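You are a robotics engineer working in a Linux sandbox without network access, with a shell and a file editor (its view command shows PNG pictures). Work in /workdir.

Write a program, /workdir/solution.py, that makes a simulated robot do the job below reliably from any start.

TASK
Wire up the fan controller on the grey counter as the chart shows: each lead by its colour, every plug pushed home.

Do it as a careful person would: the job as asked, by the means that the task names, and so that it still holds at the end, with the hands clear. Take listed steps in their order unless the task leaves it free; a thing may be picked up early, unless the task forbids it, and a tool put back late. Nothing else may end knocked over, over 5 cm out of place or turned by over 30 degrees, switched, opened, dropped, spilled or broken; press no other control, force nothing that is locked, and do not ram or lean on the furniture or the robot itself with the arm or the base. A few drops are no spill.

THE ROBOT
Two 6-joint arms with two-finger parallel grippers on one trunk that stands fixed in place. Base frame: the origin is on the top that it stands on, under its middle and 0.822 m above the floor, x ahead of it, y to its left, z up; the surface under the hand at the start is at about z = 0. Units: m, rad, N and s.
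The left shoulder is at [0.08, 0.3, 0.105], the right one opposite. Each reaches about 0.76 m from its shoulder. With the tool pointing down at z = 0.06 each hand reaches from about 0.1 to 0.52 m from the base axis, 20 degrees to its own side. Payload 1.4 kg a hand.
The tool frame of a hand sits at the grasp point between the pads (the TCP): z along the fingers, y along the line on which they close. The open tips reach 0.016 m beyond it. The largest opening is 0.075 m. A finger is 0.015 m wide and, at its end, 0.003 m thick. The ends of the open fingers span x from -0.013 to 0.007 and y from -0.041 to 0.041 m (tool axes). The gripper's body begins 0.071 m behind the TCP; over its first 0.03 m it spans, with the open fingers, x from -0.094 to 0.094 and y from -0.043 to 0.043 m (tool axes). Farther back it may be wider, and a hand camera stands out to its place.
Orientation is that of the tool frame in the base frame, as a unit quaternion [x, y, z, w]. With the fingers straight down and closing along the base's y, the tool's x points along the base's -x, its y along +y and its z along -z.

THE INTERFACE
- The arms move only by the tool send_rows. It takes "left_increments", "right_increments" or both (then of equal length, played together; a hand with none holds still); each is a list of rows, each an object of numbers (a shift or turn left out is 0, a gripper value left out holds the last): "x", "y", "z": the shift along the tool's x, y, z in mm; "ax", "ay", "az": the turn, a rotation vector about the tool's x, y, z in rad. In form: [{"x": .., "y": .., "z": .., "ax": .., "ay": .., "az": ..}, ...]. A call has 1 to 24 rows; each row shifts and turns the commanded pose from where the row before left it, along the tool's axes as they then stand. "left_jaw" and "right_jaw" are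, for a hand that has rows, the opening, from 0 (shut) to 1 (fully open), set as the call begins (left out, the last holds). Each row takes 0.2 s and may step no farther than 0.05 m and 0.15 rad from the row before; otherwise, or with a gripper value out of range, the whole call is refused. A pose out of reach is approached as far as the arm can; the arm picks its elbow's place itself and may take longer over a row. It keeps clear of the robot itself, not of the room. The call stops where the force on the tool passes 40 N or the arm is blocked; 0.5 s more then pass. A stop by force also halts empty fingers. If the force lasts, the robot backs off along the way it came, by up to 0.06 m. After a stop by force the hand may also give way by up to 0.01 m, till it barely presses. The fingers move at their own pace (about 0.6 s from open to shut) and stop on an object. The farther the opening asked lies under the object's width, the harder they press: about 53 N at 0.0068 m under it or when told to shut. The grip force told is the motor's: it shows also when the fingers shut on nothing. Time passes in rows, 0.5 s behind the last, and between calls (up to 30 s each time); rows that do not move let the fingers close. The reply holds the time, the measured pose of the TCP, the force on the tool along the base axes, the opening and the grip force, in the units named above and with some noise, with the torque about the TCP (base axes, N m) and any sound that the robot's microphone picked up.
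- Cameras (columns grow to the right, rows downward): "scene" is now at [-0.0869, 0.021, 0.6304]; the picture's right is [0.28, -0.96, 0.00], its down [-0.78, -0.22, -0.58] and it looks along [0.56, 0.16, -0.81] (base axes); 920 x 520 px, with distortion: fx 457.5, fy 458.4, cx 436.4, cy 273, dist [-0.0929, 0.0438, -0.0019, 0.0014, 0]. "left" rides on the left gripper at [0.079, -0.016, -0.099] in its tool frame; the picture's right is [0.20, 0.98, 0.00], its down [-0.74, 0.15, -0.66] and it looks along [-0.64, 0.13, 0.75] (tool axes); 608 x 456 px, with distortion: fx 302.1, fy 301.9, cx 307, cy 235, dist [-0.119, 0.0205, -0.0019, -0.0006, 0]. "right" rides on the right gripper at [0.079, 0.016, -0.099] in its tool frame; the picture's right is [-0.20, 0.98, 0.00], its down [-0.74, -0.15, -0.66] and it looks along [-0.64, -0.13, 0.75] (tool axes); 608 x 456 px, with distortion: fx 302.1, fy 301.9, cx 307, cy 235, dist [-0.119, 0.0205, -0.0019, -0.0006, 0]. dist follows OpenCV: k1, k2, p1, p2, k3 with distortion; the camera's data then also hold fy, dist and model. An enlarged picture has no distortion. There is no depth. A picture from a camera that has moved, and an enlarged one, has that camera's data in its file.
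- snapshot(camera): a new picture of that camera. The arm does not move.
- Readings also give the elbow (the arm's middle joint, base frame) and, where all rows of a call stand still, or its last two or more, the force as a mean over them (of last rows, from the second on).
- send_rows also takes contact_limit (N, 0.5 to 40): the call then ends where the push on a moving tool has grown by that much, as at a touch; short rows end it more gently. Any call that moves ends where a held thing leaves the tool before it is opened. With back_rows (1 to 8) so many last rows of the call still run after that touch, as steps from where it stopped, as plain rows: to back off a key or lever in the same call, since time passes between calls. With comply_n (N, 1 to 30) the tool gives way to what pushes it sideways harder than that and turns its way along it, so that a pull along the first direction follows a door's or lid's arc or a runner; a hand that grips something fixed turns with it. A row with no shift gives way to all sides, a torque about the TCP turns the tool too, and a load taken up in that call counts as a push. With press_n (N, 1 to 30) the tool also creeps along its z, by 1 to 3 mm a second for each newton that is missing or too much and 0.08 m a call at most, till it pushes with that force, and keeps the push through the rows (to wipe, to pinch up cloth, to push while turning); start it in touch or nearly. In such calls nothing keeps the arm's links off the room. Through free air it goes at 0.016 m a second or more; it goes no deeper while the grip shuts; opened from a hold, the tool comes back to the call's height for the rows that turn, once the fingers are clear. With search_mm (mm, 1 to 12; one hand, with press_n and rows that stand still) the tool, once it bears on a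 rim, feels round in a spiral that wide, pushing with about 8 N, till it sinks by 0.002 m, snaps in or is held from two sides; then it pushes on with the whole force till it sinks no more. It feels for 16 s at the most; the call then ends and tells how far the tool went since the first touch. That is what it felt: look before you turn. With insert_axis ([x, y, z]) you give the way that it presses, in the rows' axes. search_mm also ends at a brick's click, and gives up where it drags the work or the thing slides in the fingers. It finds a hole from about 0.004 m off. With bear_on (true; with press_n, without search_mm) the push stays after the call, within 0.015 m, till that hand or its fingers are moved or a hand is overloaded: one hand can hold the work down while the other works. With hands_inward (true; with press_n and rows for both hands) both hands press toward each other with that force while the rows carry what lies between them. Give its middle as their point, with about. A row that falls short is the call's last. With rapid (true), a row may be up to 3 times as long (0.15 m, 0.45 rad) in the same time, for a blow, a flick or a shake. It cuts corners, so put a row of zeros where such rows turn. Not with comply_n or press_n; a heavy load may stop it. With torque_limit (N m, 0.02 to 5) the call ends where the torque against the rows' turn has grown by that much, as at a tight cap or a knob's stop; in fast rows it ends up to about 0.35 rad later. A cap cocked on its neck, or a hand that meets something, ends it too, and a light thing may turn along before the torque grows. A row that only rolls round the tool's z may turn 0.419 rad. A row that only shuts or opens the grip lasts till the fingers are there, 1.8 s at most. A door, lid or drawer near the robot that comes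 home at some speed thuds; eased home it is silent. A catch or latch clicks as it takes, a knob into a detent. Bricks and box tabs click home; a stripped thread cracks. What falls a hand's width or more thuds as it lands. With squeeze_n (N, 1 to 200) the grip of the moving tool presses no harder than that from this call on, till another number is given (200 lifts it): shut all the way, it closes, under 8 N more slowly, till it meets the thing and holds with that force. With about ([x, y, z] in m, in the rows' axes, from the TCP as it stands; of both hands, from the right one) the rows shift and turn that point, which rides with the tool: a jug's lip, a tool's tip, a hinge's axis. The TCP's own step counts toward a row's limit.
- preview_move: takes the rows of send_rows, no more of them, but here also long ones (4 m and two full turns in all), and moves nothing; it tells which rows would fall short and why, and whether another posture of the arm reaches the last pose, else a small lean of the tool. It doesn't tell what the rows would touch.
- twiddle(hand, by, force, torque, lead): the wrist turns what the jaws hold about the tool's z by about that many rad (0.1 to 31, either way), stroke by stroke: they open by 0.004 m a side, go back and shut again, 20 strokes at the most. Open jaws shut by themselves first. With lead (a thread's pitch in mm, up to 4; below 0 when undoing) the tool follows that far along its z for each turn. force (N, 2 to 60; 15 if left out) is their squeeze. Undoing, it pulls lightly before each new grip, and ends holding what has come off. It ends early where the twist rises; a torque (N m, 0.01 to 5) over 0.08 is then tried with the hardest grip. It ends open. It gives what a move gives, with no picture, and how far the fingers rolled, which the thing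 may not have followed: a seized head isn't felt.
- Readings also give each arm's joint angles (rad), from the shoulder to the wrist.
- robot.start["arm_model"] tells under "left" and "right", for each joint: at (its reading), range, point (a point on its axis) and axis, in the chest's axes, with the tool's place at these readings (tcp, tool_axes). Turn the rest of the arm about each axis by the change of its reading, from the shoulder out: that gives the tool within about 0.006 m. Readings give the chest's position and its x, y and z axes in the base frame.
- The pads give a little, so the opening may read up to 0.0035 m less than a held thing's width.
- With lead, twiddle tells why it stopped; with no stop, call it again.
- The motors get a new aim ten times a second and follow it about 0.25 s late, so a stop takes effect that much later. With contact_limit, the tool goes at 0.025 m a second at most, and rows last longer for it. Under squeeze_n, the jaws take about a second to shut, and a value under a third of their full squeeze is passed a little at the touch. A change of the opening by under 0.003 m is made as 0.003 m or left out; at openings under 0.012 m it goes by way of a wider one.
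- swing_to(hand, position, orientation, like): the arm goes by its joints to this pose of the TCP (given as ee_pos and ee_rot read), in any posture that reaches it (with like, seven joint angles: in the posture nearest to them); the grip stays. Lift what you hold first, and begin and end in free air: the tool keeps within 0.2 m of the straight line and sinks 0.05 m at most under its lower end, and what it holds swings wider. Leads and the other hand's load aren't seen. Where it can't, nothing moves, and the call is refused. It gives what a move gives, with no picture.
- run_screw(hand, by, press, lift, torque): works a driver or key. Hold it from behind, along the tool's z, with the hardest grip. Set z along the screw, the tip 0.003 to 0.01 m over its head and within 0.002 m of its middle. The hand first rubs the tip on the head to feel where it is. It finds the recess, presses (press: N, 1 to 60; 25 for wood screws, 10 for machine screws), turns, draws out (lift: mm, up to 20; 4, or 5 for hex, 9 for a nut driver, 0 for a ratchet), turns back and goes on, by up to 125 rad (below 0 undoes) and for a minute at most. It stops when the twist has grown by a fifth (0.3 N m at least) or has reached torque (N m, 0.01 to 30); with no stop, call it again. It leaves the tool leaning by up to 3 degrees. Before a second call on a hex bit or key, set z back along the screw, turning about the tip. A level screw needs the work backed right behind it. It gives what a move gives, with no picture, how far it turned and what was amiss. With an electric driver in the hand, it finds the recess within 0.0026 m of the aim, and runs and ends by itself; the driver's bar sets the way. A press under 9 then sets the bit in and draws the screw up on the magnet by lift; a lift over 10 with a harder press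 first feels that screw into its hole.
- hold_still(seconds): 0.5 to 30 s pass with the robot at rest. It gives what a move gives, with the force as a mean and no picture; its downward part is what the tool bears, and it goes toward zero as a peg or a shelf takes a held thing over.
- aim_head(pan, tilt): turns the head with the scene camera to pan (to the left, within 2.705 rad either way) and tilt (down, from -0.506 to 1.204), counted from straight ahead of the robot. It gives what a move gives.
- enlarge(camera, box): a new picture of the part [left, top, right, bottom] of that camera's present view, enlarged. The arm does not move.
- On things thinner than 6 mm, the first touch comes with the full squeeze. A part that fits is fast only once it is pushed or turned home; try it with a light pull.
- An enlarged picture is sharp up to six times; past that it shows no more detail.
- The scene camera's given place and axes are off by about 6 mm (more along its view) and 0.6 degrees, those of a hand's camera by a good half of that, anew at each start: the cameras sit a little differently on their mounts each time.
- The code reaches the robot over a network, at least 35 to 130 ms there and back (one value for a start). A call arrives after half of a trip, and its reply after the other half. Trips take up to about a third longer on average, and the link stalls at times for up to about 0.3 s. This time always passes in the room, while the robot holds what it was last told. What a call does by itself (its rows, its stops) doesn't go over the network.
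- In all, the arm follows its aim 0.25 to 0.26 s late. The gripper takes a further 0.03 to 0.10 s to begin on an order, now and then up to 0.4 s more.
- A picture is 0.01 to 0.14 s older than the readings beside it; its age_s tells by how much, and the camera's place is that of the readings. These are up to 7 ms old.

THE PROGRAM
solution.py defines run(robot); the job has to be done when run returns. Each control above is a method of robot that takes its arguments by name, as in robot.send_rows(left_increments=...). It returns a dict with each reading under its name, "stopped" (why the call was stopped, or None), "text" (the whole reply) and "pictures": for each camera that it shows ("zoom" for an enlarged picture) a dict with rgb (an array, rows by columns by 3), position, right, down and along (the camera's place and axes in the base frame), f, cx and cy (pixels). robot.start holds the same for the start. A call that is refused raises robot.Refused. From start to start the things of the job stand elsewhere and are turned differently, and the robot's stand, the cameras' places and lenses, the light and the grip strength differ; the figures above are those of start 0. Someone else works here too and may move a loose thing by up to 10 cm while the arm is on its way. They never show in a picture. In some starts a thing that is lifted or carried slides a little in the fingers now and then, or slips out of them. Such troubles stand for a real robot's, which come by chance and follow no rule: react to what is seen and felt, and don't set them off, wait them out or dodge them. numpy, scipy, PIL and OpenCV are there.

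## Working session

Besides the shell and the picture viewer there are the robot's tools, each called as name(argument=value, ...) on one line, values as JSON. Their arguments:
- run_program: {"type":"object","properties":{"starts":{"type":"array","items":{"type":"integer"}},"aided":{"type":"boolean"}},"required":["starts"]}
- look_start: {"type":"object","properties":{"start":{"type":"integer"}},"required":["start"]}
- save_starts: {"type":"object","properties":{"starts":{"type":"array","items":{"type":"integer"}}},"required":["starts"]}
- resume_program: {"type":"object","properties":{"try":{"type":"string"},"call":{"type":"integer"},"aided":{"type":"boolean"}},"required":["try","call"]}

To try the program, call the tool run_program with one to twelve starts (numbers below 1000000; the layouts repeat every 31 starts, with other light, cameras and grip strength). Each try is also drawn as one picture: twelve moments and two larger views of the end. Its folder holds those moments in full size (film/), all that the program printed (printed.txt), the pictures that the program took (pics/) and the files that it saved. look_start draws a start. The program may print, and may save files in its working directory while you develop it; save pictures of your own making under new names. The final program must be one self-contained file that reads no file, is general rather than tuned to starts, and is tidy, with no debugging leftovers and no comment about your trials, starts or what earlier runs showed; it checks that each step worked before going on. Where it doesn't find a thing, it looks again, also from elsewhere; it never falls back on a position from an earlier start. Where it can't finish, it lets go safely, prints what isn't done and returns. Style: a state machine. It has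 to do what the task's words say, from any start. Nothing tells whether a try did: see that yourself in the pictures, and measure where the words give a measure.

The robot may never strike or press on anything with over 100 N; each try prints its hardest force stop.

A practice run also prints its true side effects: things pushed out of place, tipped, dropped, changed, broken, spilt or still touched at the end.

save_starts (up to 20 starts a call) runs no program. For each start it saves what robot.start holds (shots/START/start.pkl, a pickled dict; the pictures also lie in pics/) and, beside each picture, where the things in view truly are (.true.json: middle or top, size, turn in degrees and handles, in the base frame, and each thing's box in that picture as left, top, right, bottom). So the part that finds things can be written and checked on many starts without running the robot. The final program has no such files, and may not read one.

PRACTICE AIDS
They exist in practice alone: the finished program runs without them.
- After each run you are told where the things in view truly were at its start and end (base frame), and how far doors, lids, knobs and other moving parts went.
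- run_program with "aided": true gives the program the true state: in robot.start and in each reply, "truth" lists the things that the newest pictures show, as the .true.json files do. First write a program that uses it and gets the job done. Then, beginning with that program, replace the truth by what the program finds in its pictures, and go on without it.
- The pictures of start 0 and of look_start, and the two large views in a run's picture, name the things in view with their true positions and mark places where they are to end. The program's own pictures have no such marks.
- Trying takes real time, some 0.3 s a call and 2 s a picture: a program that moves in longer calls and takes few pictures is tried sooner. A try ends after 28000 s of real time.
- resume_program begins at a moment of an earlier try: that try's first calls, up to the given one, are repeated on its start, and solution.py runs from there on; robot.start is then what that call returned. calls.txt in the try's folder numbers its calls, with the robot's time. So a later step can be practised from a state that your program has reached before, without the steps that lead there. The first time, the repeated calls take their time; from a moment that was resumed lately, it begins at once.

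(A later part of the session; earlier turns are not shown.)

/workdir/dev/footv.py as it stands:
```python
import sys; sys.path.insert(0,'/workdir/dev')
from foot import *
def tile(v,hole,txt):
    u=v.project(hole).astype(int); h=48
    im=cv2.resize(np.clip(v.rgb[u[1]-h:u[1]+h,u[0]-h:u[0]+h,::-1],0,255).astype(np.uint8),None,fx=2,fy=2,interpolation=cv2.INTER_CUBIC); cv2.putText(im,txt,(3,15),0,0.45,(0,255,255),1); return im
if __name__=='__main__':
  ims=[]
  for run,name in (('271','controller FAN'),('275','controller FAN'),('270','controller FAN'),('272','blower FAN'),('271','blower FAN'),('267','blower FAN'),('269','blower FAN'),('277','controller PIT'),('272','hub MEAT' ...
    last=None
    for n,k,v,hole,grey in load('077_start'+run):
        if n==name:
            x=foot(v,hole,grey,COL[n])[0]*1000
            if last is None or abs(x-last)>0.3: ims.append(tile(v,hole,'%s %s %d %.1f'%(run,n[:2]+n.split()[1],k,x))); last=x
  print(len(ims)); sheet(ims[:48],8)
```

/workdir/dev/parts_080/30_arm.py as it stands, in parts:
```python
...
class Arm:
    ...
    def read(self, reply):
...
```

run_program(starts=[288,289,290,291,292,293,294,295,296,297], aided=false)

```text
start 288: the program ran to its end; ended at 3347 s after 2430 calls; force stops 0; side effects: none; picture: runs/080_start288/film.png
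truly, at the start (base frame, m): yellow lead middle [0.421, 0.453, 0.002]; yellow plug middle [0.35, 0.34, 0.006], turned 157.0 degrees; yellow plug middle [0.391, 0.323, 0.006], turned -23.0 degrees; green lead middle [0.138, -0.134, 0.002]; green plug middle [0.098, -0.007, 0.006], turned -172.0 degrees; green plug middle [0.141, -0.001, 0.006], turned 8.0 degrees; white lead middle [0.416, -0.173, 0.002]; white plug middle [0.4, -0.041, 0.006], turned 177.0 degrees; white plug middle [0.444, -0.043, 0.006], turned -3.0 degrees; blue lead middle [0.258, 0.437, 0.002]; blue plug middle [0.185, 0.327, 0.006], turned 156.0 degrees; blue plug middle [0.226, 0.31, 0.006], turned 156.0 degrees; red lead middle [0.269, 0.138, 0.002]; red plug middle [0.218, 0.025, 0.006], turned 152.0 degrees; red plug middle [0.257, 0.005, 0.006], turned 151.0 degrees; orange lead middle [0.313, -0.222, 0.002]
truly, at the end (base frame, m): yellow lead middle [0.478, 0.271, 0.081]; yellow plug middle [0.519, 0.378, 0.052], turned 120.0 degrees; yellow plug middle [0.337, 0.23, 0.052], turned -172.0 degrees; green lead middle [0.459, 0.223, 0.058]; green plug middle [0.52, 0.322, 0.052], turned 23.0 degrees; green plug middle [0.337, 0.18, 0.052], turned -37.0 degrees; white lead middle [0.412, 0.196, 0.066]; white plug middle [0.337, 0.13, 0.052], turned -12.0 degrees; white plug middle [0.52, 0.2, 0.052], turned -35.0 degrees; blue lead middle [0.468, 0.025, 0.08]; blue plug middle [0.52, 0.07, 0.054], turned 119.0 degrees; blue plug middle [0.337, 0.08, 0.054], turned 133.0 degrees; red lead middle [0.45, 0.006, 0.065]; red plug middle [0.519, -0.062, 0.054], turned -177.0 degrees; red plug middle [0.337, 0.03, 0.054], turned -111.0 degrees; orange lead middle [0.508, -0.203, 0.068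]
white lead, controller ALARM: the fingers do not get down round the plug
white lead, controller ALARM: the plug is not where it was
white lead, controller ALARM: the plug is not where it was
white lead, controller ALARM: the plug is not where it was
white lead, controller ALARM: the plug is not where it was
white lead, controller ALARM: the fingers missed the plug
white lead, controller ALARM: the fingers missed the plug
white lead, controller ALARM: the fingers missed the plug
white lead, controller ALARM: the fingers missed the plug
white lead, controller ALARM: the plug is not where it was
white lead, controller ALARM: the plug is not where it was
white lead, controller ALARM: the fingers do not get down round the plug
white lead, controller ALARM: the hand cannot get to the lead
white lead, controller ALARM: the fingers missed the plug
All twelve plugs are home.

start 289: the program ran to its end; ended at 1908 s after 1534 calls; force stops 0; side effects: none; picture: runs/080_start289/film.png
truly, at the start (base frame, m): yellow lead middle [0.403, 0.587, 0.002]; yellow plug middle [0.375, 0.457, 0.006], turned 178.0 degrees; yellow plug middle [0.419, 0.455, 0.006], turned -3.0 degrees; green lead middle [0.131, 0.005, 0.002]; green plug middle [0.105, 0.136, 0.006], turned -178.0 degrees; green plug middle [0.149, 0.137, 0.006], turned 2.0 degrees; white lead middle [0.391, -0.131, 0.003]; white plug middle [0.399, -0.003, 0.006], turned 168.0 degrees; white plug middle [0.442, -0.003, 0.006], turned 167.0 degrees; blue lead middle [0.21, 0.478, 0.002]; red lead middle [0.259, 0.198, 0.002]; red plug middle [0.211, 0.076, 0.006], turned 168.0 degrees; red plug middle [0.254, 0.067, 0.006], turned 133.0 degrees; orange lead middle [0.331, -0.121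, 0.003]; orange plug middle [0.306, 0.009, 0.006], turned 1.0 degrees; orange plug middle [0.35, 0.007, 0.006], turned -1.0 degrees
truly, at the end (base frame, m): yellow lead middle [0.476, 0.404, 0.09]; yellow plug middle [0.52, 0.478, 0.052], turned 120.0 degrees; yellow plug middle [0.337, 0.33, 0.052], turned -167.0 degrees; green lead middle [0.407, 0.345, 0.076]; green plug middle [0.52, 0.422, 0.052], turned -21.0 degrees; green plug middle [0.337, 0.28, 0.052], turned -29.0 degrees; white lead middle [0.422, 0.29, 0.067]; white plug middle [0.337, 0.23, 0.052], turned 2.0 degrees; white plug middle [0.52, 0.3, 0.052], turned -115.0 degrees; blue lead middle [0.436, 0.098, 0.085]; blue plug middle [0.52, 0.17, 0.054], turned 128.0 degrees; blue plug middle [0.337, 0.18, 0.054], turned 132.0 degrees; red lead middle [0.478, 0.093, 0.063]; red plug middle [0.337, 0.13, 0.054], turned 123.0 degrees; red plug middle [0.52, 0.038, 0.054], turned 137.0 degrees; orange lead middle [0.508, -0.112, 0.06]
white lead, buzzer ALARM: the plug is not properly in the fingers
All twelve plugs are home.

start 290: the program ran to its end; ended at 2433 s after 1916 calls; force stops 0; side effects: none; picture: runs/080_start290/film.png
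truly, at the start (base frame, m): yellow lead middle [0.388, 0.48, 0.002]; yellow plug middle [0.359, 0.35, 0.006], turned 177.0 degrees; yellow plug middle [0.403, 0.347, 0.006], turned -3.0 degrees; green lead middle [0.265, -0.211, 0.003]; green plug middle [0.218, -0.085, 0.006], turned 7.0 degrees; green plug middle [0.262, -0.08, 0.006], turned -53.0 degrees; white lead middle [0.423, -0.24, 0.002]; white plug middle [0.395, -0.109, 0.006], turned -178.0 degrees; white plug middle [0.439, -0.108, 0.006], turned 2.0 degrees; blue lead middle [0.19, 0.327, 0.002]; blue plug middle [0.117, 0.218, 0.006], turned 155.0 degrees; blue plug middle [0.157, 0.2, 0.006], turned 155.0 degrees; red lead middle [0.246, 0.198, 0.002]; red plug middle [0.177, 0.086, 0.006], turned 158.0 degrees; red plug middle [0.218, 0.07, 0.006], turned 123.0 degrees; orange lead middle [0.3, -0.207, 0.003]
truly, at the end (base frame, m): yellow lead middle [0.455, 0.299, 0.066]; yellow plug middle [0.519, 0.378, 0.052], turned 152.0 degrees; yellow plug middle [0.337, 0.23, 0.052], turned -152.0 degrees; green lead middle [0.458, 0.197, 0.074]; green plug middle [0.52, 0.322, 0.052], turned -160.0 degrees; green plug middle [0.337, 0.18, 0.052], turned -7.0 degrees; white lead middle [0.406, 0.168, 0.063]; white plug middle [0.519, 0.2, 0.052], turned 4.0 degrees; white plug middle [0.337, 0.13, 0.052], turned -35.0 degrees; blue lead middle [0.472, 0.037, 0.102]; blue plug middle [0.519, 0.07, 0.054], turned 131.0 degrees; blue plug middle [0.337, 0.08, 0.054], turned 142.0 degrees; red lead middle [0.453, 0.028, 0.069]; red plug middle [0.52, -0.062, 0.054], turned 138.0 degrees; red plug middle [0.337, 0.03, 0.054], turned -112.0 degrees; orange lead middle [0.519, -0.172, 0.063]
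blue lead, blower FAN: the fingers do not get down round the plug
white lead, buzzer ALARM: the plug is not properly in the fingers
green lead, controller MEAT: the plug is not where it was
All twelve plugs are home.

start 291: the program ran to its end; ended at 2189 s after 1670 calls; force stops 0; side effects: none; picture: runs/080_start291/film.png
truly, at the start (base frame, m): yellow lead middle [0.346, 0.596, 0.004]; yellow plug middle [0.379, 0.469, 0.006], turned 23.0 degrees; yellow plug middle [0.402, 0.476, 0.006], turned 17.0 degrees; green lead middle [0.107, -0.015, 0.002]; green plug middle [0.115, 0.118, 0.006], turned 167.0 degrees; green plug middle [0.158, 0.108, 0.006], turned -13.0 degrees; white lead middle [0.391, -0.147, 0.002]; white plug middle [0.403, -0.015, 0.006], turned 165.0 degrees; white plug middle [0.446, -0.026, 0.006], turned -15.0 degrees; blue lead middle [0.29, 0.609, 0.003]; blue plug middle [0.227, 0.495, 0.006], turned 161.0 degrees; blue plug middle [0.268, 0.479, 0.006], turned 165.0 degrees; red lead middle [0.263, 0.307, 0.002]; red plug middle [0.199, 0.197, 0.006], turned 151.0 degrees; red plug middle [0.237, 0.176, 0.006], turned 150.0 degrees; orange lead middle [0.274, -0.076, 0.002]
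truly, at the end (base frame, m): yellow lead middle [0.478, 0.406, 0.09]; yellow plug middle [0.519, 0.478, 0.052], turned 155.0 degrees; yellow plug middle [0.337, 0.33, 0.052], turned -156.0 degrees; green lead middle [0.413, 0.328, 0.064]; green plug middle [0.52, 0.422, 0.052], turned -154.0 degrees; green plug middle [0.337, 0.28, 0.052], turned -16.0 degrees; white lead middle [0.48, 0.232, 0.059]; white plug middle [0.337, 0.23, 0.052], turned 11.0 degrees; white plug middle [0.52, 0.3, 0.052], turned 67.0 degrees; blue lead middle [0.442, 0.141, 0.072]; blue plug middle [0.52, 0.17, 0.054], turned -62.0 degrees; blue plug middle [0.337, 0.18, 0.054], turned -2.0 degrees; red lead middle [0.446, 0.043, 0.072]; red plug middle [0.519, 0.038, 0.054], turned 2.0 degrees; red plug middle [0.337, 0.13, 0.054], turned -147.0 degrees; orange lead middle [0.507, -0.1, 0.065]
white lead, controller ALARM: the plug is not where it was
white lead, controller ALARM: the plug is not where it was
white lead, controller ALARM: the plug is not where it was
blue lead, controller FAN: the plug cannot be stood up in the fingers
white lead, buzzer ALARM: the plug cannot be stood up in the fingers
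The plug in controller POWER stands high.
All twelve plugs are home.

start 292: the program ran to its end; ended at 3552 s after 2775 calls; force stops 0; side effects: none; picture: runs/080_start292/film.png
truly, at the start (base frame, m): yellow lead middle [0.442, 0.469, 0.002]; yellow plug middle [0.367, 0.359, 0.006], turned 155.0 degrees; yellow plug middle [0.406, 0.34, 0.006], turned -25.0 degrees; green lead middle [0.219, -0.231, 0.002]; green plug middle [0.191, -0.101, 0.006], turned -177.0 degrees; green plug middle [0.235, -0.099, 0.006], turned 2.0 degrees; white lead middle [0.385, -0.219, 0.002]; white plug middle [0.4, -0.088, 0.006], turned 172.0 degrees; white plug middle [0.439, -0.098, 0.006], turned -17.0 degrees; blue lead middle [0.318, 0.464, 0.002]; blue plug middle [0.233, 0.364, 0.006], turned 149.0 degrees; blue plug middle [0.271, 0.341, 0.006], turned 149.0 degrees; red lead middle [0.238, 0.152, 0.002]; red plug middle [0.176, 0.04, 0.006], turned 155.0 degrees; red plug middle [0.215, 0.021, 0.006], turned 153.0 degrees; orange lead middle [0.305, -0.226, 0.002]
truly, at the end (base frame, m): yellow lead middle [0.479, 0.27, 0.084]; yellow plug middle [0.52, 0.378, 0.052], turned 111.0 degrees; yellow plug middle [0.337, 0.23, 0.052], turned -172.0 degrees; green lead middle [0.459, 0.243, 0.065]; green plug middle [0.52, 0.322, 0.052], turned 160.0 degrees; green plug middle [0.337, 0.18, 0.052], turned 44.0 degrees; white lead middle [0.416, 0.19, 0.056]; white plug middle [0.337, 0.13, 0.052], turned -33.0 degrees; white plug middle [0.52, 0.2, 0.052], turned -124.0 degrees; blue lead middle [0.437, 0.003, 0.074]; blue plug middle [0.52, 0.069, 0.055], turned 85.0 degrees; blue plug middle [0.337, 0.08, 0.054], turned 119.0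 degrees; red lead middle [0.441, -0.038, 0.065]; red plug middle [0.52, -0.062, 0.054], turned 5.0 degrees; red plug middle [0.337, 0.03, 0.055], turned -110.0 degrees; orange lead middle [0.547, -0.217, 0.088]
The plug in grill LIGHT stands high.
green lead, hub MEAT: the fingers do not get down round the plug
The plug in blower FAN stands high.
blue lead, blower FAN: the plug is not properly in the fingers
The plug in battery POWER has come out.
red lead, battery POWER: the plug is not properly in the fingers
red lead, battery POWER: the fingers missed the plug
red lead, battery POWER: the plug cannot be stood up in the fingers
red lead, battery POWER: the fingers do not get down round the plug
The plug in controller POWER stands high.
red lead, battery POWER: the plug cannot be stood up in the fingers
red lead, battery POWER: the plug is not properly in the fingers
red lead, battery POWER: the plug cannot be stood up in the fingers
red lead, battery POWER: the hand cannot get to the lead
red lead, battery POWER: the hand cannot get to the lead
All twelve plugs are home.

start 293: the program ran to its end; ended at 2405 s after 1839 calls; force stops 0; side effects: none; picture: runs/080_start293/film.png
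truly, at the start (base frame, m): yellow lead middle [0.432, 0.469, 0.002]; yellow plug middle [0.339, 0.374, 0.006], turned 145.0 degrees; yellow plug middle [0.375, 0.349, 0.006], turned -35.0 degrees; green lead middle [0.15, -0.142, 0.002]; green plug middle [0.101, -0.018, 0.006], turned -168.0 degrees; green plug middle [0.144, -0.009, 0.006], turned 12.0 degrees; white lead middle [0.397, -0.188, 0.005]; white plug middle [0.405, -0.057, 0.006], turned 168.0 degrees; white plug middle [0.445, -0.063, 0.006], turned 165.0 degrees; blue lead middle [0.218, 0.476, 0.002]; blue plug middle [0.237, 0.346, 0.006], turned -162.0 degrees; blue plug middle [0.279, 0.36, 0.006], turned -162.0 degrees; red lead middle [0.271, 0.235, 0.002]; red plug middle [0.192, 0.134, 0.006], turned 146.0 degrees; red plug middle [0.228, 0.109, 0.006], turned 144.0 degrees; orange lead middle [0.379, -0.202, 0.003]
truly, at the end (base frame, m): yellow lead middle [0.441, 0.299, 0.065]; yellow plug middle [0.52, 0.378, 0.052], turned -147.0 degrees; yellow plug middle [0.337, 0.23, 0.052], turned -159.0 degrees; green lead middle [0.455, 0.197, 0.076]; green plug middle [0.52, 0.322, 0.052], turned -157.0 degrees; green plug middle [0.337, 0.18, 0.052], turned -44.0 degrees; white lead middle [0.404, 0.172, 0.068]; white plug middle [0.52, 0.2, 0.052], turned -33.0 degrees; white plug middle [0.337, 0.13, 0.052], turned 127.0 degrees; blue lead middle [0.44, 0.009, 0.067]; blue plug middle [0.52, 0.07, 0.054], turned 120.0 degrees; blue plug middle [0.337, 0.08, 0.054], turned 166.0 degrees; red lead middle [0.466, 0.03, 0.093]; red plug middle [0.52, -0.062, 0.054], turned 139.0 degrees; red plug middle [0.337, 0.03, 0.054], turned -112.0 degrees; orange lead middle [0.551, -0.21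, 0.085]
white lead, controller ALARM: the fingers missed the cable, or took another with it
white lead, controller ALARM: the fingers missed the cable, or took another with it
white lead, buzzer ALARM: the fingers do not get down round the plug
white lead, buzzer ALARM: the plug is not properly in the fingers
yellow lead, hub PIT: the fingers missed the cable, or took another with it
All twelve plugs are home.

start 294: the program ran to its end; ended at 2033 s after 1657 calls; force stops 0; side effects: none; picture: runs/080_start294/film.png
truly, at the start (base frame, m): yellow lead middle [0.475, 0.492, 0.002]; yellow plug middle [0.378, 0.401, 0.006], turned 143.0 degrees; yellow plug middle [0.413, 0.374, 0.006], turned -38.0 degrees; green lead middle [0.165, -0.038, 0.003]; green plug middle [0.112, 0.094, 0.006], turned 14.0 degrees; green plug middle [0.156, 0.085, 0.006], turned 18.0 degrees; white lead middle [0.438, -0.175, 0.002]; white plug middle [0.398, -0.048, 0.006], turned -172.0 degrees; white plug middle [0.441, -0.042, 0.006], turned 8.0 degrees; blue lead middle [0.305, 0.516, 0.002]; blue plug middle [0.25, 0.397, 0.006], turned 145.0 degrees; red lead middle [0.244, 0.259, 0.002]; red plug middle [0.211, 0.132, 0.006], turned 175.0 degrees; red plug middle [0.255, 0.128, 0.006], turned 140.0 degrees; orange lead middle [0.21, -0.124, 0.004]; orange plug middle [0.249, 0.0, 0.006], turned 154.0 degrees
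truly, at the end (base frame, m): yellow lead middle [0.472, 0.333, 0.076]; yellow plug middle [0.519, 0.428, 0.052], turned 164.0 degrees; yellow plug middle [0.337, 0.28, 0.052], turned 155.0 degrees; green lead middle [0.452, 0.254, 0.075]; green plug middle [0.52, 0.372, 0.052], turned 156.0 degrees; green plug middle [0.337, 0.23, 0.052], turned -36.0 degrees; white lead middle [0.448, 0.171, 0.055]; white plug middle [0.52, 0.25, 0.052], turned -27.0 degrees; white plug middle [0.337, 0.18, 0.052], turned -12.0 degrees; blue lead middle [0.464, 0.138, 0.055]; blue plug middle [0.52, 0.12, 0.054], turned 126.0 degrees; blue plug middle [0.337, 0.13, 0.054], turned 127.0 degrees; red lead middle [0.465, 0.046, 0.061]; red plug middle [0.519, -0.012, 0.054], turned -34.0 degrees; red plug middle [0.338, 0.08, 0.055], turned -105.0 degrees; orange lead middle [0.504, -0.12, 0.05]
white lead, controller ALARM: the fingers do not get down round the plug
white lead, buzzer ALARM: the plug is not properly in the fingers
All twelve plugs are home.

start 295: the program ran to its end; ended at 2212 s after 1726 calls; force stops 0; side effects: none; picture: runs/080_start295/film.png
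truly, at the start (base frame, m): yellow lead middle [0.312, 0.521, 0.004]; yellow plug middle [0.317, 0.389, 0.007], turned -115.0 degrees; yellow plug middle [0.359, 0.395, 0.006], turned -138.0 degrees; green lead middle [0.162, -0.172, 0.002]; green plug middle [0.13, -0.042, 0.006], turned -176.0 degrees; green plug middle [0.174, -0.039, 0.006], turned 4.0 degrees; white lead middle [0.426, -0.211, 0.002]; white plug middle [0.388, -0.083, 0.006], turned -173.0 degrees; white plug middle [0.432, -0.078, 0.006], turned 7.0 degrees; blue lead middle [0.33, 0.43, 0.002]; blue plug middle [0.245, 0.334, 0.006], turned 152.0 degrees; blue plug middle [0.28, 0.307, 0.006], turned 148.0 degrees; red lead middle [0.267, 0.149, 0.002]; red plug middle [0.225, 0.025, 0.006], turned 171.0 degrees; red plug middle [0.268, 0.018, 0.006], turned 136.0 degrees; orange lead middle [0.309, -0.206, 0.002]
truly, at the end (base frame, m): yellow lead middle [0.457, 0.28, 0.064]; yellow plug middle [0.337, 0.23, 0.052], turned -175.0 degrees; yellow plug middle [0.52, 0.378, 0.052], turned 78.0 degrees; green lead middle [0.431, 0.246, 0.049]; green plug middle [0.52, 0.322, 0.052], turned -153.0 degrees; green plug middle [0.337, 0.18, 0.052], turned -48.0 degrees; white lead middle [0.413, 0.195, 0.059]; white plug middle [0.519, 0.2, 0.052], turned 13.0 degrees; white plug middle [0.337, 0.13, 0.052], turned -55.0 degrees; blue lead middle [0.475, 0.051, 0.086]; blue plug middle [0.338, 0.08, 0.054], turned 163.0 degrees; blue plug middle [0.52, 0.07, 0.054], turned 29.0 degrees; red lead middle [0.413, -0.037, 0.049]; red plug middle [0.337, 0.03, 0.054], turned -108.0 degrees; red plug middle [0.52, -0.062, 0.054], turned -131.0 degrees; orange lead middle [0.536, -0.196, 0.064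]
white lead, buzzer ALARM: the plug sits badly in the fingers
All twelve plugs are home.

start 296: the program ran to its end; ended at 2633 s after 1970 calls; force stops 0; side effects: none; picture: runs/080_start296/film.png
truly, at the start (base frame, m): yellow lead middle [0.416, 0.488, 0.002]; yellow plug middle [0.378, 0.36, 0.006], turned 173.0 degrees; yellow plug middle [0.422, 0.355, 0.006], turned -8.0 degrees; green lead middle [0.298, -0.222, 0.002]; green plug middle [0.227, -0.109, 0.006], turned -157.0 degrees; green plug middle [0.268, -0.092, 0.006], turned 23.0 degrees; white lead middle [0.433, -0.187, 0.002]; white plug middle [0.392, -0.06, 0.006], turned -172.0 degrees; white plug middle [0.436, -0.054, 0.006], turned 8.0 degrees; blue lead middle [0.169, 0.424, 0.002]; blue plug middle [0.206, 0.298, 0.006], turned -154.0 degrees; blue plug middle [0.246, 0.318, 0.006], turned 143.0 degrees; red lead middle [0.243, 0.22, 0.002]; red plug middle [0.151, 0.144, 0.006], turned 150.0 degrees; red plug middle [0.189, 0.122, 0.006], turned -26.0 degrees; orange lead middle [0.255, -0.129, 0.004]
truly, at the end (base frame, m): yellow lead middle [0.462, 0.291, 0.067]; yellow plug middle [0.52, 0.378, 0.052], turned 156.0 degrees; yellow plug middle [0.337, 0.23, 0.052], turned 171.0 degrees; green lead middle [0.42, 0.241, 0.07]; green plug middle [0.52, 0.322, 0.052], turned -20.0 degrees; green plug middle [0.337, 0.18, 0.052], turned -46.0 degrees; white lead middle [0.402, 0.152, 0.078]; white plug middle [0.519, 0.2, 0.052], turned 99.0 degrees; white plug middle [0.337, 0.131, 0.052], turned 126.0 degrees; blue lead middle [0.443, 0.005, 0.096]; blue plug middle [0.52, 0.07, 0.054], turned 119.0 degrees; blue plug middle [0.337, 0.08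, 0.054], turned 163.0 degrees; red lead middle [0.439, -0.023, 0.062]; red plug middle [0.52, -0.062, 0.054], turned 140.0 degrees; red plug middle [0.337, 0.03, 0.054], turned 111.0 degrees; orange lead middle [0.528, -0.121, 0.086]
red lead, battery POWER: the fingers do not get down round the plug
The plug in controller ALARM stands high.
white lead, controller ALARM: the plug is not properly in the fingers
white lead, controller ALARM: the plug is not where the hand can take it
white lead, controller ALARM: the plug is not where it was
white lead, controller ALARM: the plug is not where the hand can take it
white lead, controller ALARM: the hand cannot get to the lead
All twelve plugs are home.

start 297: the program ran to its end; ended at 2706 s after 2237 calls; force stops 0; side effects: none; picture: runs/080_start297/film.png
truly, at the start (base frame, m): yellow lead middle [0.411, 0.47, 0.002]; yellow plug middle [0.364, 0.345, 0.006], turned 169.0 degrees; yellow plug middle [0.407, 0.336, 0.006], turned -11.0 degrees; green lead middle [0.143, -0.227, 0.002]; green plug middle [0.122, -0.095, 0.006], turned 180.0 degrees; green plug middle [0.166, -0.095, 0.006], turned -1.0 degrees; white lead middle [0.407, -0.205, 0.002]; white plug middle [0.36, -0.091, 0.006], turned -150.0 degrees; white plug middle [0.398, -0.069, 0.006], turned 30.0 degrees; blue lead middle [0.254, 0.467, 0.002]; blue plug middle [0.218, 0.341, 0.006], turned 17.0 degrees; blue plug middle [0.261, 0.336, 0.006], turned 173.0 degrees; red lead middle [0.195, 0.25, 0.002]; red plug middle [0.176, 0.149, 0.006], turned 146.0 degrees; red plug middle [0.213, 0.126, 0.006], turned -32.0 degrees; orange lead middle [0.245, -0.117, 0.002]
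truly, at the end (base frame, m): yellow lead middle [0.417, 0.274, 0.065]; yellow plug middle [0.47, 0.378, 0.052], turned 170.0 degrees; yellow plug middle [0.287, 0.23, 0.052], turned -166.0 degrees; green lead middle [0.363, 0.278, 0.054]; green plug middle [0.47, 0.322, 0.052], turned 119.0 degrees; green plug middle [0.287, 0.18, 0.052], turned -60.0 degrees; white lead middle [0.363, 0.168, 0.071]; white plug middle [0.287, 0.13, 0.052], turned -14.0 degrees; white plug middle [0.47, 0.2, 0.052], turned 100.0 degrees; blue lead middle [0.372, -0.001, 0.09]; blue plug middle [0.287, 0.08, 0.054], turned 126.0 degrees; blue plug middle [0.47, 0.07, 0.054], turned -140.0 degrees; red lead middle [0.412, 0.025, 0.079]; red plug middle [0.469, -0.062, 0.054], turned -128.0 degrees; red plug middle [0.287, 0.03, 0.054], turned 152.0 degrees; orange lead middle [0.439, -0.208, 0.052]
blue lead, blower FAN: the plug has left the fingers
blue lead, blower FAN: the plug has left the fingers
orange lead, battery LIGHT: the plug has left the fingers
orange lead, battery LIGHT: the plug has left the fingers
orange lead, grill LIGHT: the plug is not where it was
orange lead, grill LIGHT: the plug is not where it was
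orange lead, grill LIGHT: the fingers missed the cable, or took another with it
The plug in battery LIGHT stands high.
yellow lead, controller PIT: the plug cannot be stood up in the fingers
All twelve plugs are home.
```

```bash
cd /workdir && cat dev/ends.py | head -40; cat dev/crops.py | head -60; cat dev/foot4.py | head -60
```

```text
"""dev: the last close-up of every socket of these runs"""
import sys; sys.path.insert(0,'/workdir/dev')
from surveys import *
ims=[]
for run in sys.argv[1:]:
    gs=groups(run); c=counter(gs[0]); zs=scene_zooms(run); last=[View.of(pic(f)) for f,_ in zs[[f for f,_ in zs].index(gs[-1][-1])+1:]]
    for n in SOCKETS:
        p=c.socket(n)+0.01*UP
        v=min(last,key=lambda v:norm(v.project(p)-np.array(v.rgb.shape[1::-1])/2)); u=v.project(p).astype(int); h=int(0.018*v.scale(p))
        ok=norm(u-np.array(v.rgb.shape[1::-1])/2)<60 or (h<u[0]<v.rgb.shape[1]-h and h<u[1]<v.rgb.shape[0]-h)
        im=cv2.resize(np.clip(v.rgb[u[1]-h:u[1]+h,u[0]-h:u[0]+h,::-1],0,255).astype(np.uint8),(132,132),interpolation=cv2.INTER_AREA) if ok else np.zeros((132,132,3),np.uint8)
        if n=='controller PIT': cv2.putText(im,run[-3:],(3,15),0,0.5,(0,255,255),1)
        ims.append(im)
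sheet(ims,12)
"""collects all socket close-ups of self-contained runs -> dev/crops/RUN.pkl"""
import sys,os,pickle; sys.path.insert(0,'/workdir/dev')
from surveys import *
os.makedirs('dev/crops',exist_ok=True)
for run in sys.argv[1:]:
    gs=groups(run); c=counter(gs[0]); zs=scene_zooms(run); ingroup={f for g in gs for f in g}; out=[]; holes={}
    grey=np.median(sample(c.view.rgb,c.view.project(lattice(np.linspace(0.1, 0.45, 40), np.linspace(-0.2, 0.2, 40), [0]))),axis=0)
    for f,_ in zs:
        if f in ingroup: continue
        v=View.of(pic(f)); mid=np.array(v.rgb.shape[1::-1])/2
        n=min(SOCKETS,key=lambda n:norm(v.project(c.socket(n)+0.01*UP)-mid)); p=c.socket(n)+0.01*UP
        if norm(v.project(p)-mid)>60: continue
        v=v.around(p,int(0.03*v.scale(p)))
        if n not in holes: holes[n]=find_hole(v,c.socket(n),0.01)[0]; continue
        out.append((n,int(os.path.basename(f).split('_')[0]),np.clip(v.rgb,0,255).astype(np.uint8),v.origin,v.axes,v.focal,v.centre,holes[n],grey))
    pickle.dump(out,open('dev/crops/%s.pkl'%run,'wb')); print(run,len(out),flush=True)
import sys; sys.path.insert(0,'/workdir/dev')
from footv import *
ims=[]
for f in sorted(glob.glob('dev/crops/%s*.pkl'%sys.argv[1])):
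    run=os.path.basename(f)[:-4]; last={}
    for n,k,v,hole,grey in load(run): last[n]=v,hole
    print(run[-3:],*['%4.1f(%d)'%(h*1000,p*10) for n in SOCKETS if n in last for _,p,h in [fit_standing_plug(last[n][0],last[n][0].edge_map(0.015),last[n][1],-0.001,0.003)]])
for spec in sys.argv[2:]:
    run,name=spec.split(':'); prev=None
    rows=[x for x in load(sys.argv[1]+'_start'+run) if x[0]==name]
    for i,(n,k,v,hole,grey) in enumerate(rows):
        _,p,h=fit_standing_plug(v,v.edge_map(0.015),hole,-0.001,0.003)
        if prev is None or abs(h-prev[0])>0.0002 or abs(p-prev[1])>0.08 or i==len(rows)-1:
            im=tile(v,hole,'%s %s %d'%(run,n[:2]+n.split()[1],k)); cv2.putText(im,'%.1f %.2f'%(h*1000,p),(3,185),0,0.5,(255,0,255),2); ims.append(im); prev=h,p
if ims: sheet(ims[:40],8)
```

```bash
cd /workdir && python dev/ends.py 080_start288 080_start289 080_start290 080_start291 080_start292 080_start293 080_start294 080_start295 080_start296 080_start297; ls view | head -30
```

```text
a.png
m0.png
m1.png
m2.png
```

View /workdir/view/m0.png

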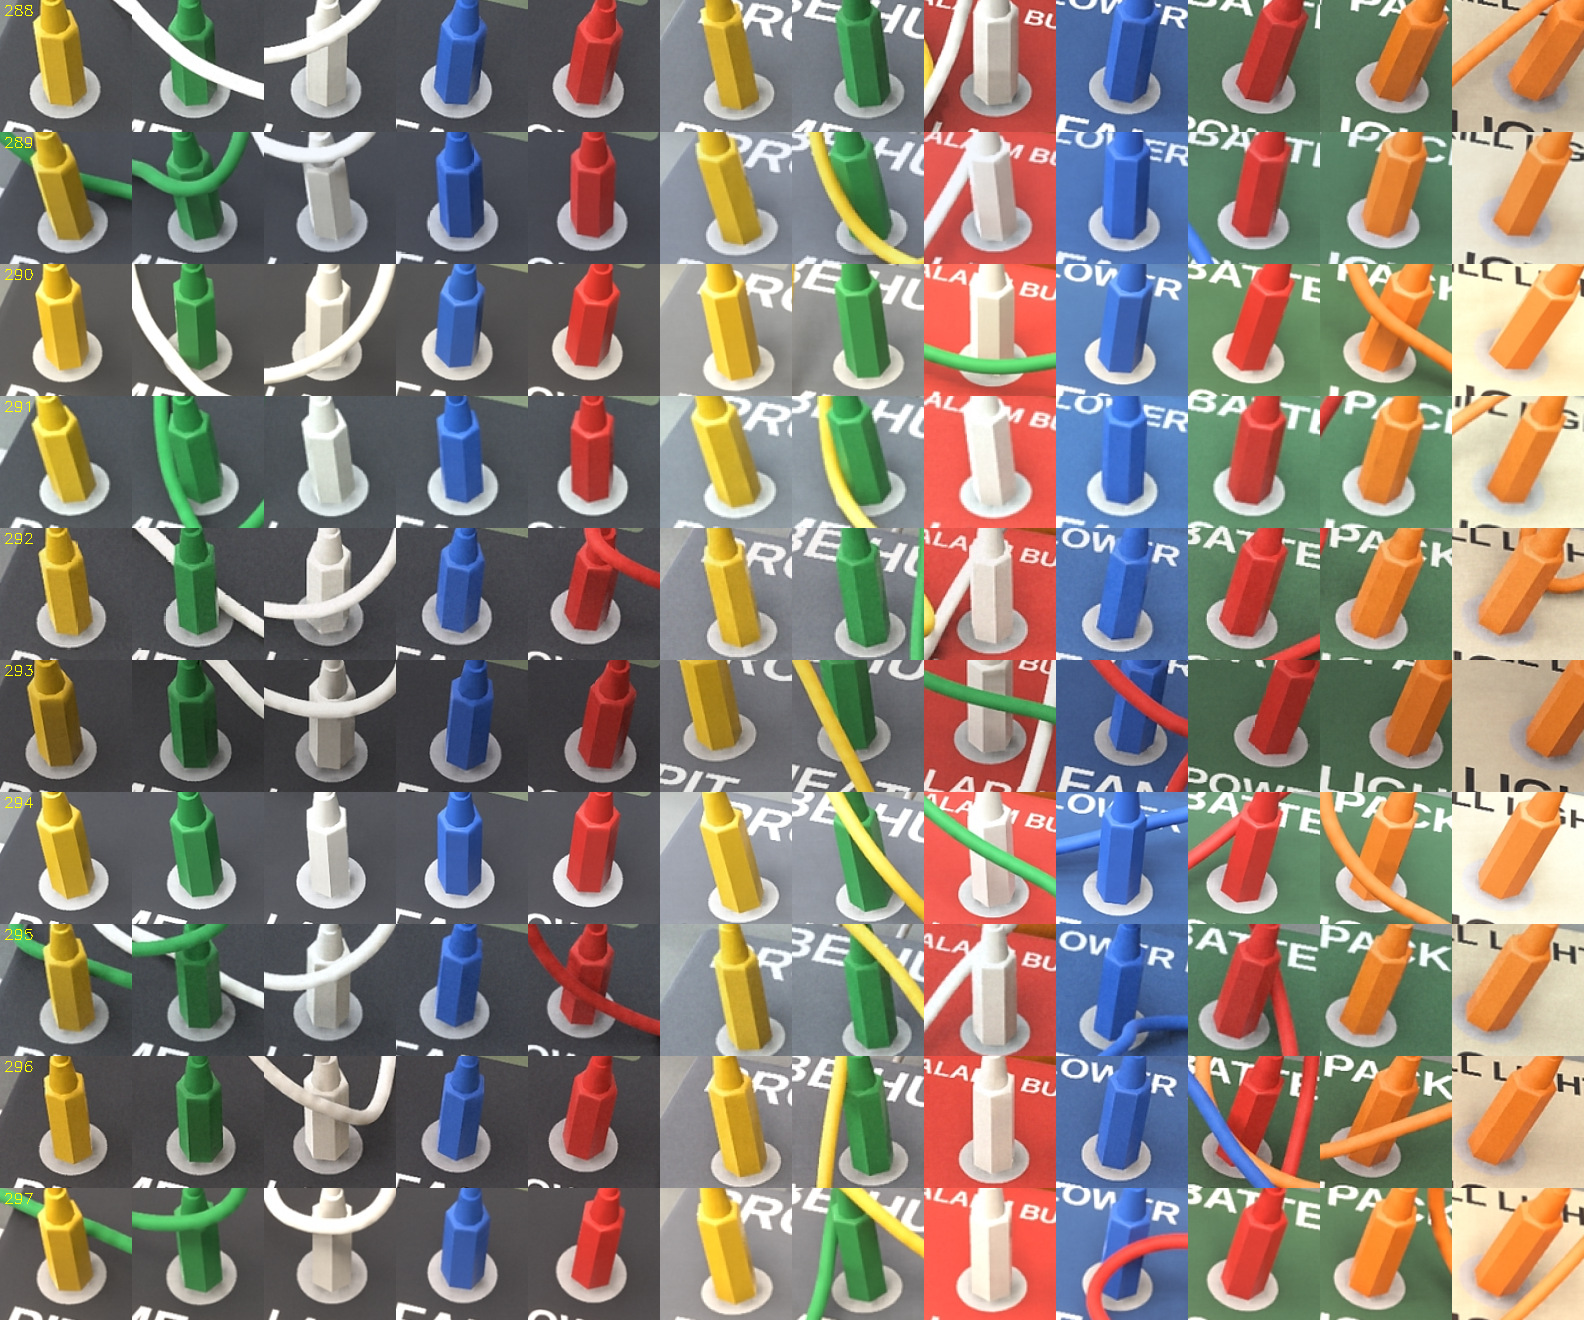

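```bash
cd /workdir && time (python dev/crops.py 080_start288 080_start289 080_start290 080_start291 080_start292 & python dev/crops.py 080_start293 080_start294 080_start295 080_start296 080_start297; wait) && python dev/foot4.py 080 "292:blower FAN" "292:controller POWER" "294:controller POWER" "292:grill LIGHT" "297:battery LIGHT"
```

```text
080_start293 131
080_start288 175
080_start294 107
080_start289 111
080_start295 131
080_start290 134
080_start291 114
080_start296 190
080_start297 193
080_start292 298
288 -0.2(6) -0.5(6) -0.3(4) -0.5(7) -0.5(6) -0.4(7) -0.3(7) -0.0(4) -0.3(7) -0.6(7) -0.5(6) -0.2(7)
289 -0.3(6) -0.2(6)  0.1(1) -0.4(7) -0.1(7) -0.2(7) -0.1(4) -0.3(4) -0.3(7) -0.1(7) -0.3(7) -0.2(8)
290 -0.3(7) -0.3(5) -0.3(3) -0.4(7) -0.4(7) -0.2(7) -0.2(7)  0.0(4) -0.3(7) -0.2(7) -0.4(7) -0.3(7)
291 -0.1(7) -0.2(7) -0.4(2) -0.0(7) -0.0(7) -0.1(7) -0.2(7) -0.9(4) -0.1(8) -0.3(8) -0.2(8) -0.1(8)
292 -0.2(6) -0.1(6) -0.2(5) -0.3(7) -0.0(6) -0.2(7) -0.2(7) -0.2(5) -0.1(7) -0.1(7) -0.2(7) -0.0(8)
293 -0.7(6) -0.9(6) -0.5(5) -0.6(6) -0.4(6) -0.7(7) -0.8(4) -0.5(5) -0.7(7) -0.8(8) -0.5(7)  0.3(3)
294 -0.2(8) -0.2(7) -0.3(3) -0.3(7)  0.3(7) -0.2(7) -0.3(7) -0.1(3) -0.3(8) -0.3(8) -0.2(5) -0.2(8)
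295 -0.0(6)  0.0(6)  0.0(3)  0.1(6) -0.2(6)  0.1(6)  0.1(7) -0.0(3)  0.0(4) -0.1(7)  0.1(7)  0.1(8)
296 -0.1(6) -0.2(5)  0.3(5) -0.1(6) -0.2(7) -0.1(7) -0.1(7) -0.1(4) -0.2(7)  2.7(3) -0.1(5) -0.1(7)
297 -0.3(6) -0.2(6)  0.0(4) -0.1(7)  0.0(8) -0.0(7) -0.3(7)  0.1(3) -0.0(5) -0.1(8)  0.1(7)  0.1(7)
real	0m22.416s
user	0m38.264s
sys	0m1.768s
```

View /workdir/view/m0.png

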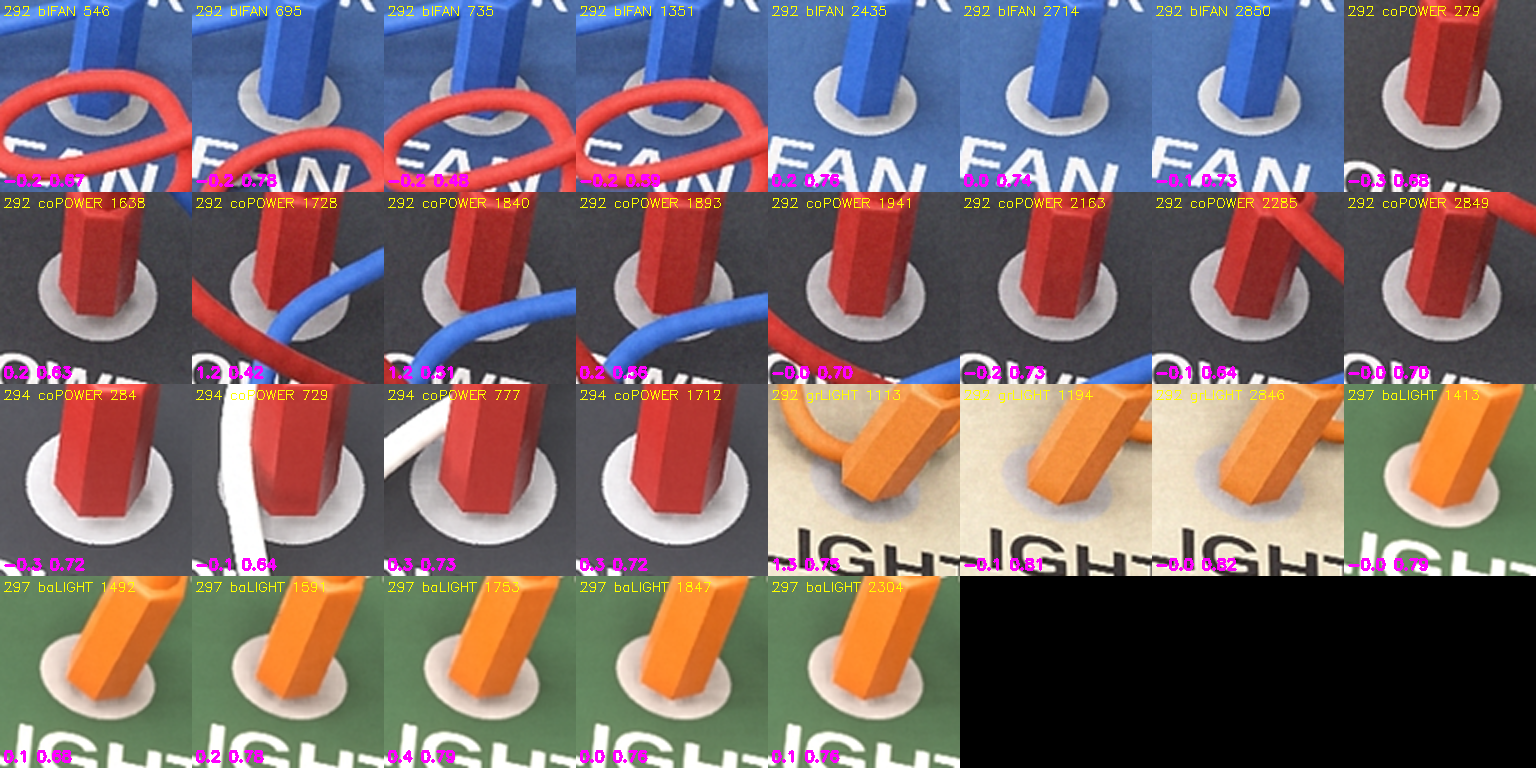

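```bash
cd /workdir && cmp solution.py dev/solution_080.py && echo same && grep -nE "open\(|pickle|imwrite|imread|truth|TODO|debug|dbg|\bstart [0-9]|trial|\.save|np\.load|sys\.|os\." solution.py; echo ---; grep -nE "^(import|from) " solution.py; echo ---; grep -n "print(" solution.py; echo ---; grep -nE "#" solution.py | cut -c1-170 | head -120; echo
```

```text
same
347:        trials = np.vstack([best, mean, mean + steps * spread])
348:        scores = score(trials)
350:        best, top = trials[order[0]], scores[order[0]]
351:        offsets = (trials[order] - mean) / spread
353:        mean = trials[order].mean(axis=0)
419:        def score(trials, gap):
420:            return (outline_score(view, mask, centres[best] + trials[:, :3] @ basis, direction(*trials[:, 3:].T), gap)
421:                    - 0.01 * (trials[:, 2] / depth_doubt) ** 2 - 0.08 * abs(trials[:, 4]))
548:    def pose(trials):
549:        return centre + trials[:, :3] @ [[1, 0, 0], [0, 1, 0], sight], direction(*trials[:, 3:5].T)
551:    def likeness(trials, edges):
552:        centres, axes = pose(trials)
553:        return plug_likeness(view, edges, mask, colour, centres + BODY / 2 * axes, axes, trials[:, 5], 1)
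555:    def score(trials, edges):
556:        return (likeness(trials, edges) - 0.02 * (trials[:, 2] / depth_doubt) ** 2 - 0.15 * abs(trials[:, 4])
557:                - 2 * norm(trials[:, :2], axis=1))
568:        trial = grid[(by_edges + weight * by_outline).argmax()]
569:        by_edges[norm((grid - trial) * [1, 1, 0, 0.01, 0.006, 0], axis=1) < 0.004] = -9
570:        trial, _ = climb(lambda t: score(t, wide), trial, [0.001, 0.001, depth_doubt, 0.07, 0.2, 0.3], 8, 120)
571:        fits.append(climb(lambda t: score(t, edges), trial, [0.0003, 0.0003, depth_doubt / 3, 0.015, 0.07, 0.08], 8, 120))
574:    trial = max(fits, key=lambda fit: fit[1])[0][None]
575:    return *(part[0] for part in pose(trial)), likeness(trial, edges)[0]
578:def held_pose(trials):
580:    reach, offset, side, angle, slew = trials.T[:5]
604:    def likeness(trials, edges):
605:        return plug_likeness(view, edges, mask, colour, *held_pose(trials), trials[:, 5], 0.4)
607:    def score(trials, edges):
608:        return (likeness(trials, edges) + 0.4 * plug_ends(view, edges, colour, *held_pose(trials), trials[:, 5])
609:                - 0.02 * (((trials - usual * [1, 1, 0, 1, 0, 0])[:, :5] / doubt) ** 2).sum(axis=1))
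619:        trials = usual + np.random.default_rng(1).standard_normal((8000, 6)) * [*doubt * [1.3, 0.7, 0.7, 1, 0.7], 1]
620:        fits += [refine(trial) for trial in trials[np.argsort(-score(trials, widen(edges, 5)))[:2]]]
621:    trials = foreshortened(view, max(fits, key=lambda fit: fit[1])[0], np.radians(np.arange(-20, 20, 0.5)))
622:    scores = score(trials, edges)
624:    fits += [polish(trials[peak]) for peak in peaks[np.argsort(-scores[peaks])[:3]]]
649:    def score(trials, edges, gap):
650:        centres, leans = guess + trials[:, :3] @ basis, trials[:, 3:]
655:        return seen - 0.02 * ((trials[:, 2:] / [depth, lean, lean]) ** 2).sum(axis=1)
686:    def outline(trials, edges):
687:        axes = unit(np.column_stack([trials[:, 1:3], -np.ones(len(trials))]))
688:        front, back = ridge_points(view, hole - trials[:, :1] * axes, axes, trials[:, 3], (0, BODY))
691:    def score(trials, edges):
692:        return (np.average(outline(trials, edges), axis=0, weights=(2, 3, 1)) - trials[:, 1:3] ** 2 @ [6, 2]
693:                - 200 * abs(trials[:, 0] - np.clip(trials[:, 0], low, high)))
754:    def score(trials, image):
755:        cos, sin = trials[:, 3:] * np.cos(trials[:, 2:3]), trials[:, 3:] * np.sin(trials[:, 2:3])
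756:        x = trials[:, :1] + cos * layout[:, 0] - sin * layout[:, 1]
757:        y = trials[:, 1:2] + sin * layout[:, 0] + cos * layout[:, 1]
763:    pose, _ = climb(lambda trials: score(trials, wide), grid[scores.argmax()], [0.002, 0.002, 0.01, 0.01], 6)
764:    pose, value = climb(lambda trials: score(trials, likeness), pose, [0.001, 0.001, 0.004, 0.004], 8)
1133:    def in_the_open(self, plug):
1500:        return self.counter.in_the_open(other) and (far and not clinging or norm(other.centre - plug.centre) > 0.11)
---
2:import re
3:from contextlib import suppress
4:from dataclasses import dataclass, replace
5:from itertools import combinations, pairwise, permutations, product
7:import cv2
8:import numpy as np
9:from numpy.linalg import norm
10:from scipy.spatial.transform import Rotation
---
1304:                print(f"{self.colour} lead, {self.socket}: {trouble}")
1307:        print("Not done: no plug is home in " + ", ".join(missing) if missing else "All twelve plugs are home.")
1695:        print("The controller and its devices were not found.")
1711:            print(f"The plug in {name} has come out.")
2078:        print(f"The plug in {self.socket} stands high.")
---
12:# The chart, in an order that takes the upper leads first and keeps finished arches of cable behind the working arm.
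17:# The leads: hue range in degrees, and the measures of their plugs.
21:TAPER, TIP_SHARE = 0.0019, 0.55  # the length of a pin's tapered end, and what is left of its radius there
23:BOOT = [(-0.029, 0.0039), (-0.037, 0.0029)]  # two places along the boot, from the body's front, and its radii there
25:LEAD_LENGTH = 0.53  # from tip to tip
26:TETHER = 0.35  # how far from its seated end a lead's free plug may be taken
28:# The screwed-down devices, measured from the controller's middle socket: sockets (x, y), blocks (x0, x1, y0, y1, top).
40:BACKDROP = np.array([(0.230, 0.290, 0.239, 0.259, 0.135), (0.230, 0.290, 0.183, 0.203, 0.135),  # probes
41:                     (0.222, 0.262, 0.048, 0.092, 0.07), (0.222, 0.295, -0.138, -0.020, 0.045),  # beacon, blower
42:                     (0.220, 0.290, -0.379, -0.359, 0.14), (0.265, 0.325, -0.397, -0.341, 0.135),  # lamp
43:                     (0.285, 0.400, -0.300, 0.220, 0.50)])  # chart
45:# The robot: links, joint ranges, and what stands on the counter (base frame).
51:JOINT_LAG = np.array([2.0, 5.0, 4.0, 9.0, 9.0, 8.0]) / 1000  # how far friction leaves a joint behind its command
57:# The hand (tool frame): edges of an open finger, balls (x, y, z, radius) that fill a finger and the rest.
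61:FINGER_ENDS = np.array(list(product((-0.013, 0.007), (-0.012, 0.012), (0.016,))))  # their corners round a plug
67:PINCH = np.array([0.001, 0.0, 0.011])  # where the pads hold a plug
68:REACH = 0.0215  # how far the plug's body is to stand out from there
73:PICK_ANGLES = np.radians([35, 46, 57, 66, 76, 88])  # between the fingers and a plug as it is taken
74:PICK_TILT = 0.6  # tilted farther, the fingers' backs meet the counter
78:PIVOT = np.array([-0.005, 0.0, 0.011])  # about where the rear end of its body lies, on which it turns in a light grip
79:GREATEST_SWING, PART_SWING, LAST_LEAN = np.radians([48, 35, 15])  # a longer swing is made in parts, lest it overshoot
80:WALL_SLIDE = 0.003  # how far the tip is drawn up the wall in a swing
82:# How far off a held plug may be from the expected reach, offset, side, angle and slew.
87:# How far off a socket's ring may be from where it is expected: across the view, along it and in lean.
91:MOST_ATTEMPTS = 28  # at one lead; after half of them the other leads go first
125:# --------------------------------------------------------------------------- kinematics
227:# --------------------------------------------------------------------------- pictures
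284:        # Where red is at its limit, orange looks yellow; such glare counts beside true orange and between it.
357:# --------------------------------------------------------------------------- plugs in pictures
629:# --------------------------------------------------------------------------- sockets in pictures
737:        return False  # a cable lies across its foot
768:# --------------------------------------------------------------------------- the arms
801:        self.offsets = []  # places as the scene camera gave them, and how far off this hand found them
999:# --------------------------------------------------------------------------- the counter
1240:# --------------------------------------------------------------------------- the job
1300:        while state and self.setbacks < MOST_SETBACKS + 10:  # the last few are left for letting go
1309:    # ---- moving about
1345:    # ---- planning
1387:            drop, out = 0.036 * np.cos(angle - first), 0.036 * np.sin(angle - first)  # from the pivot to the pin's tip
1594:    # ---- looking with the hand camera
1685:    # ---- states
1807:                    arm.grip(2 * PICK_OPENING)  # wipes aside what lies under a finger
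1851:        arm.lower(place - 0.016 * UP)  # till the fingers' ends bear on the counter
1861:        self.hoistings[self.colour] += 1  # a hoist counts double, a missed grip single
1904:        self.sight_held(held.pose, DOUBT_TAKEN)  # the touch turns it a little
```

```bash
cd /workdir && python - <<'E'
import glob,cv2,numpy as np,os
ims=[]
for s in range(288,298):
    fs=sorted(glob.glob(f'runs/080_start{s}/film/*'))
    if s==288: print([os.path.basename(f) for f in fs])
    im=cv2.imread(f'runs/080_start{s}/film.png')
    if s==288: print(im.shape)
    h=im.shape[0]
    ims.append(im)
for s in range(288,298):
    t=open(f'runs/080_start{s}/calls.txt').read().splitlines()
    print(s,len(t),t[-1][:150])
E
```

```text
['00_0s.png', '01_82s.png', '02_148s.png', '03_293s.png', '04_573s.png', '05_882s.png', '06_1090s.png', '07_1496s.png', '08_2052s.png', '09_2659s.png', '10_2949s.png', '11_3347s.png']
(1000, 1280, 3)
288 2430 2430 3346.5 s enlarge
289 1534 1534 1907.7 s enlarge
290 1916 1916 2433.2 s enlarge
291 1670 1670 2189.2 s enlarge
292 2775 2775 3551.8 s enlarge
293 1839 1839 2404.7 s enlarge
294 1657 1657 2033.2 s enlarge
295 1726 1726 2212.2 s enlarge
296 1970 1970 2633.2 s enlarge
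297 2237 2237 2706.3 s enlarge
```

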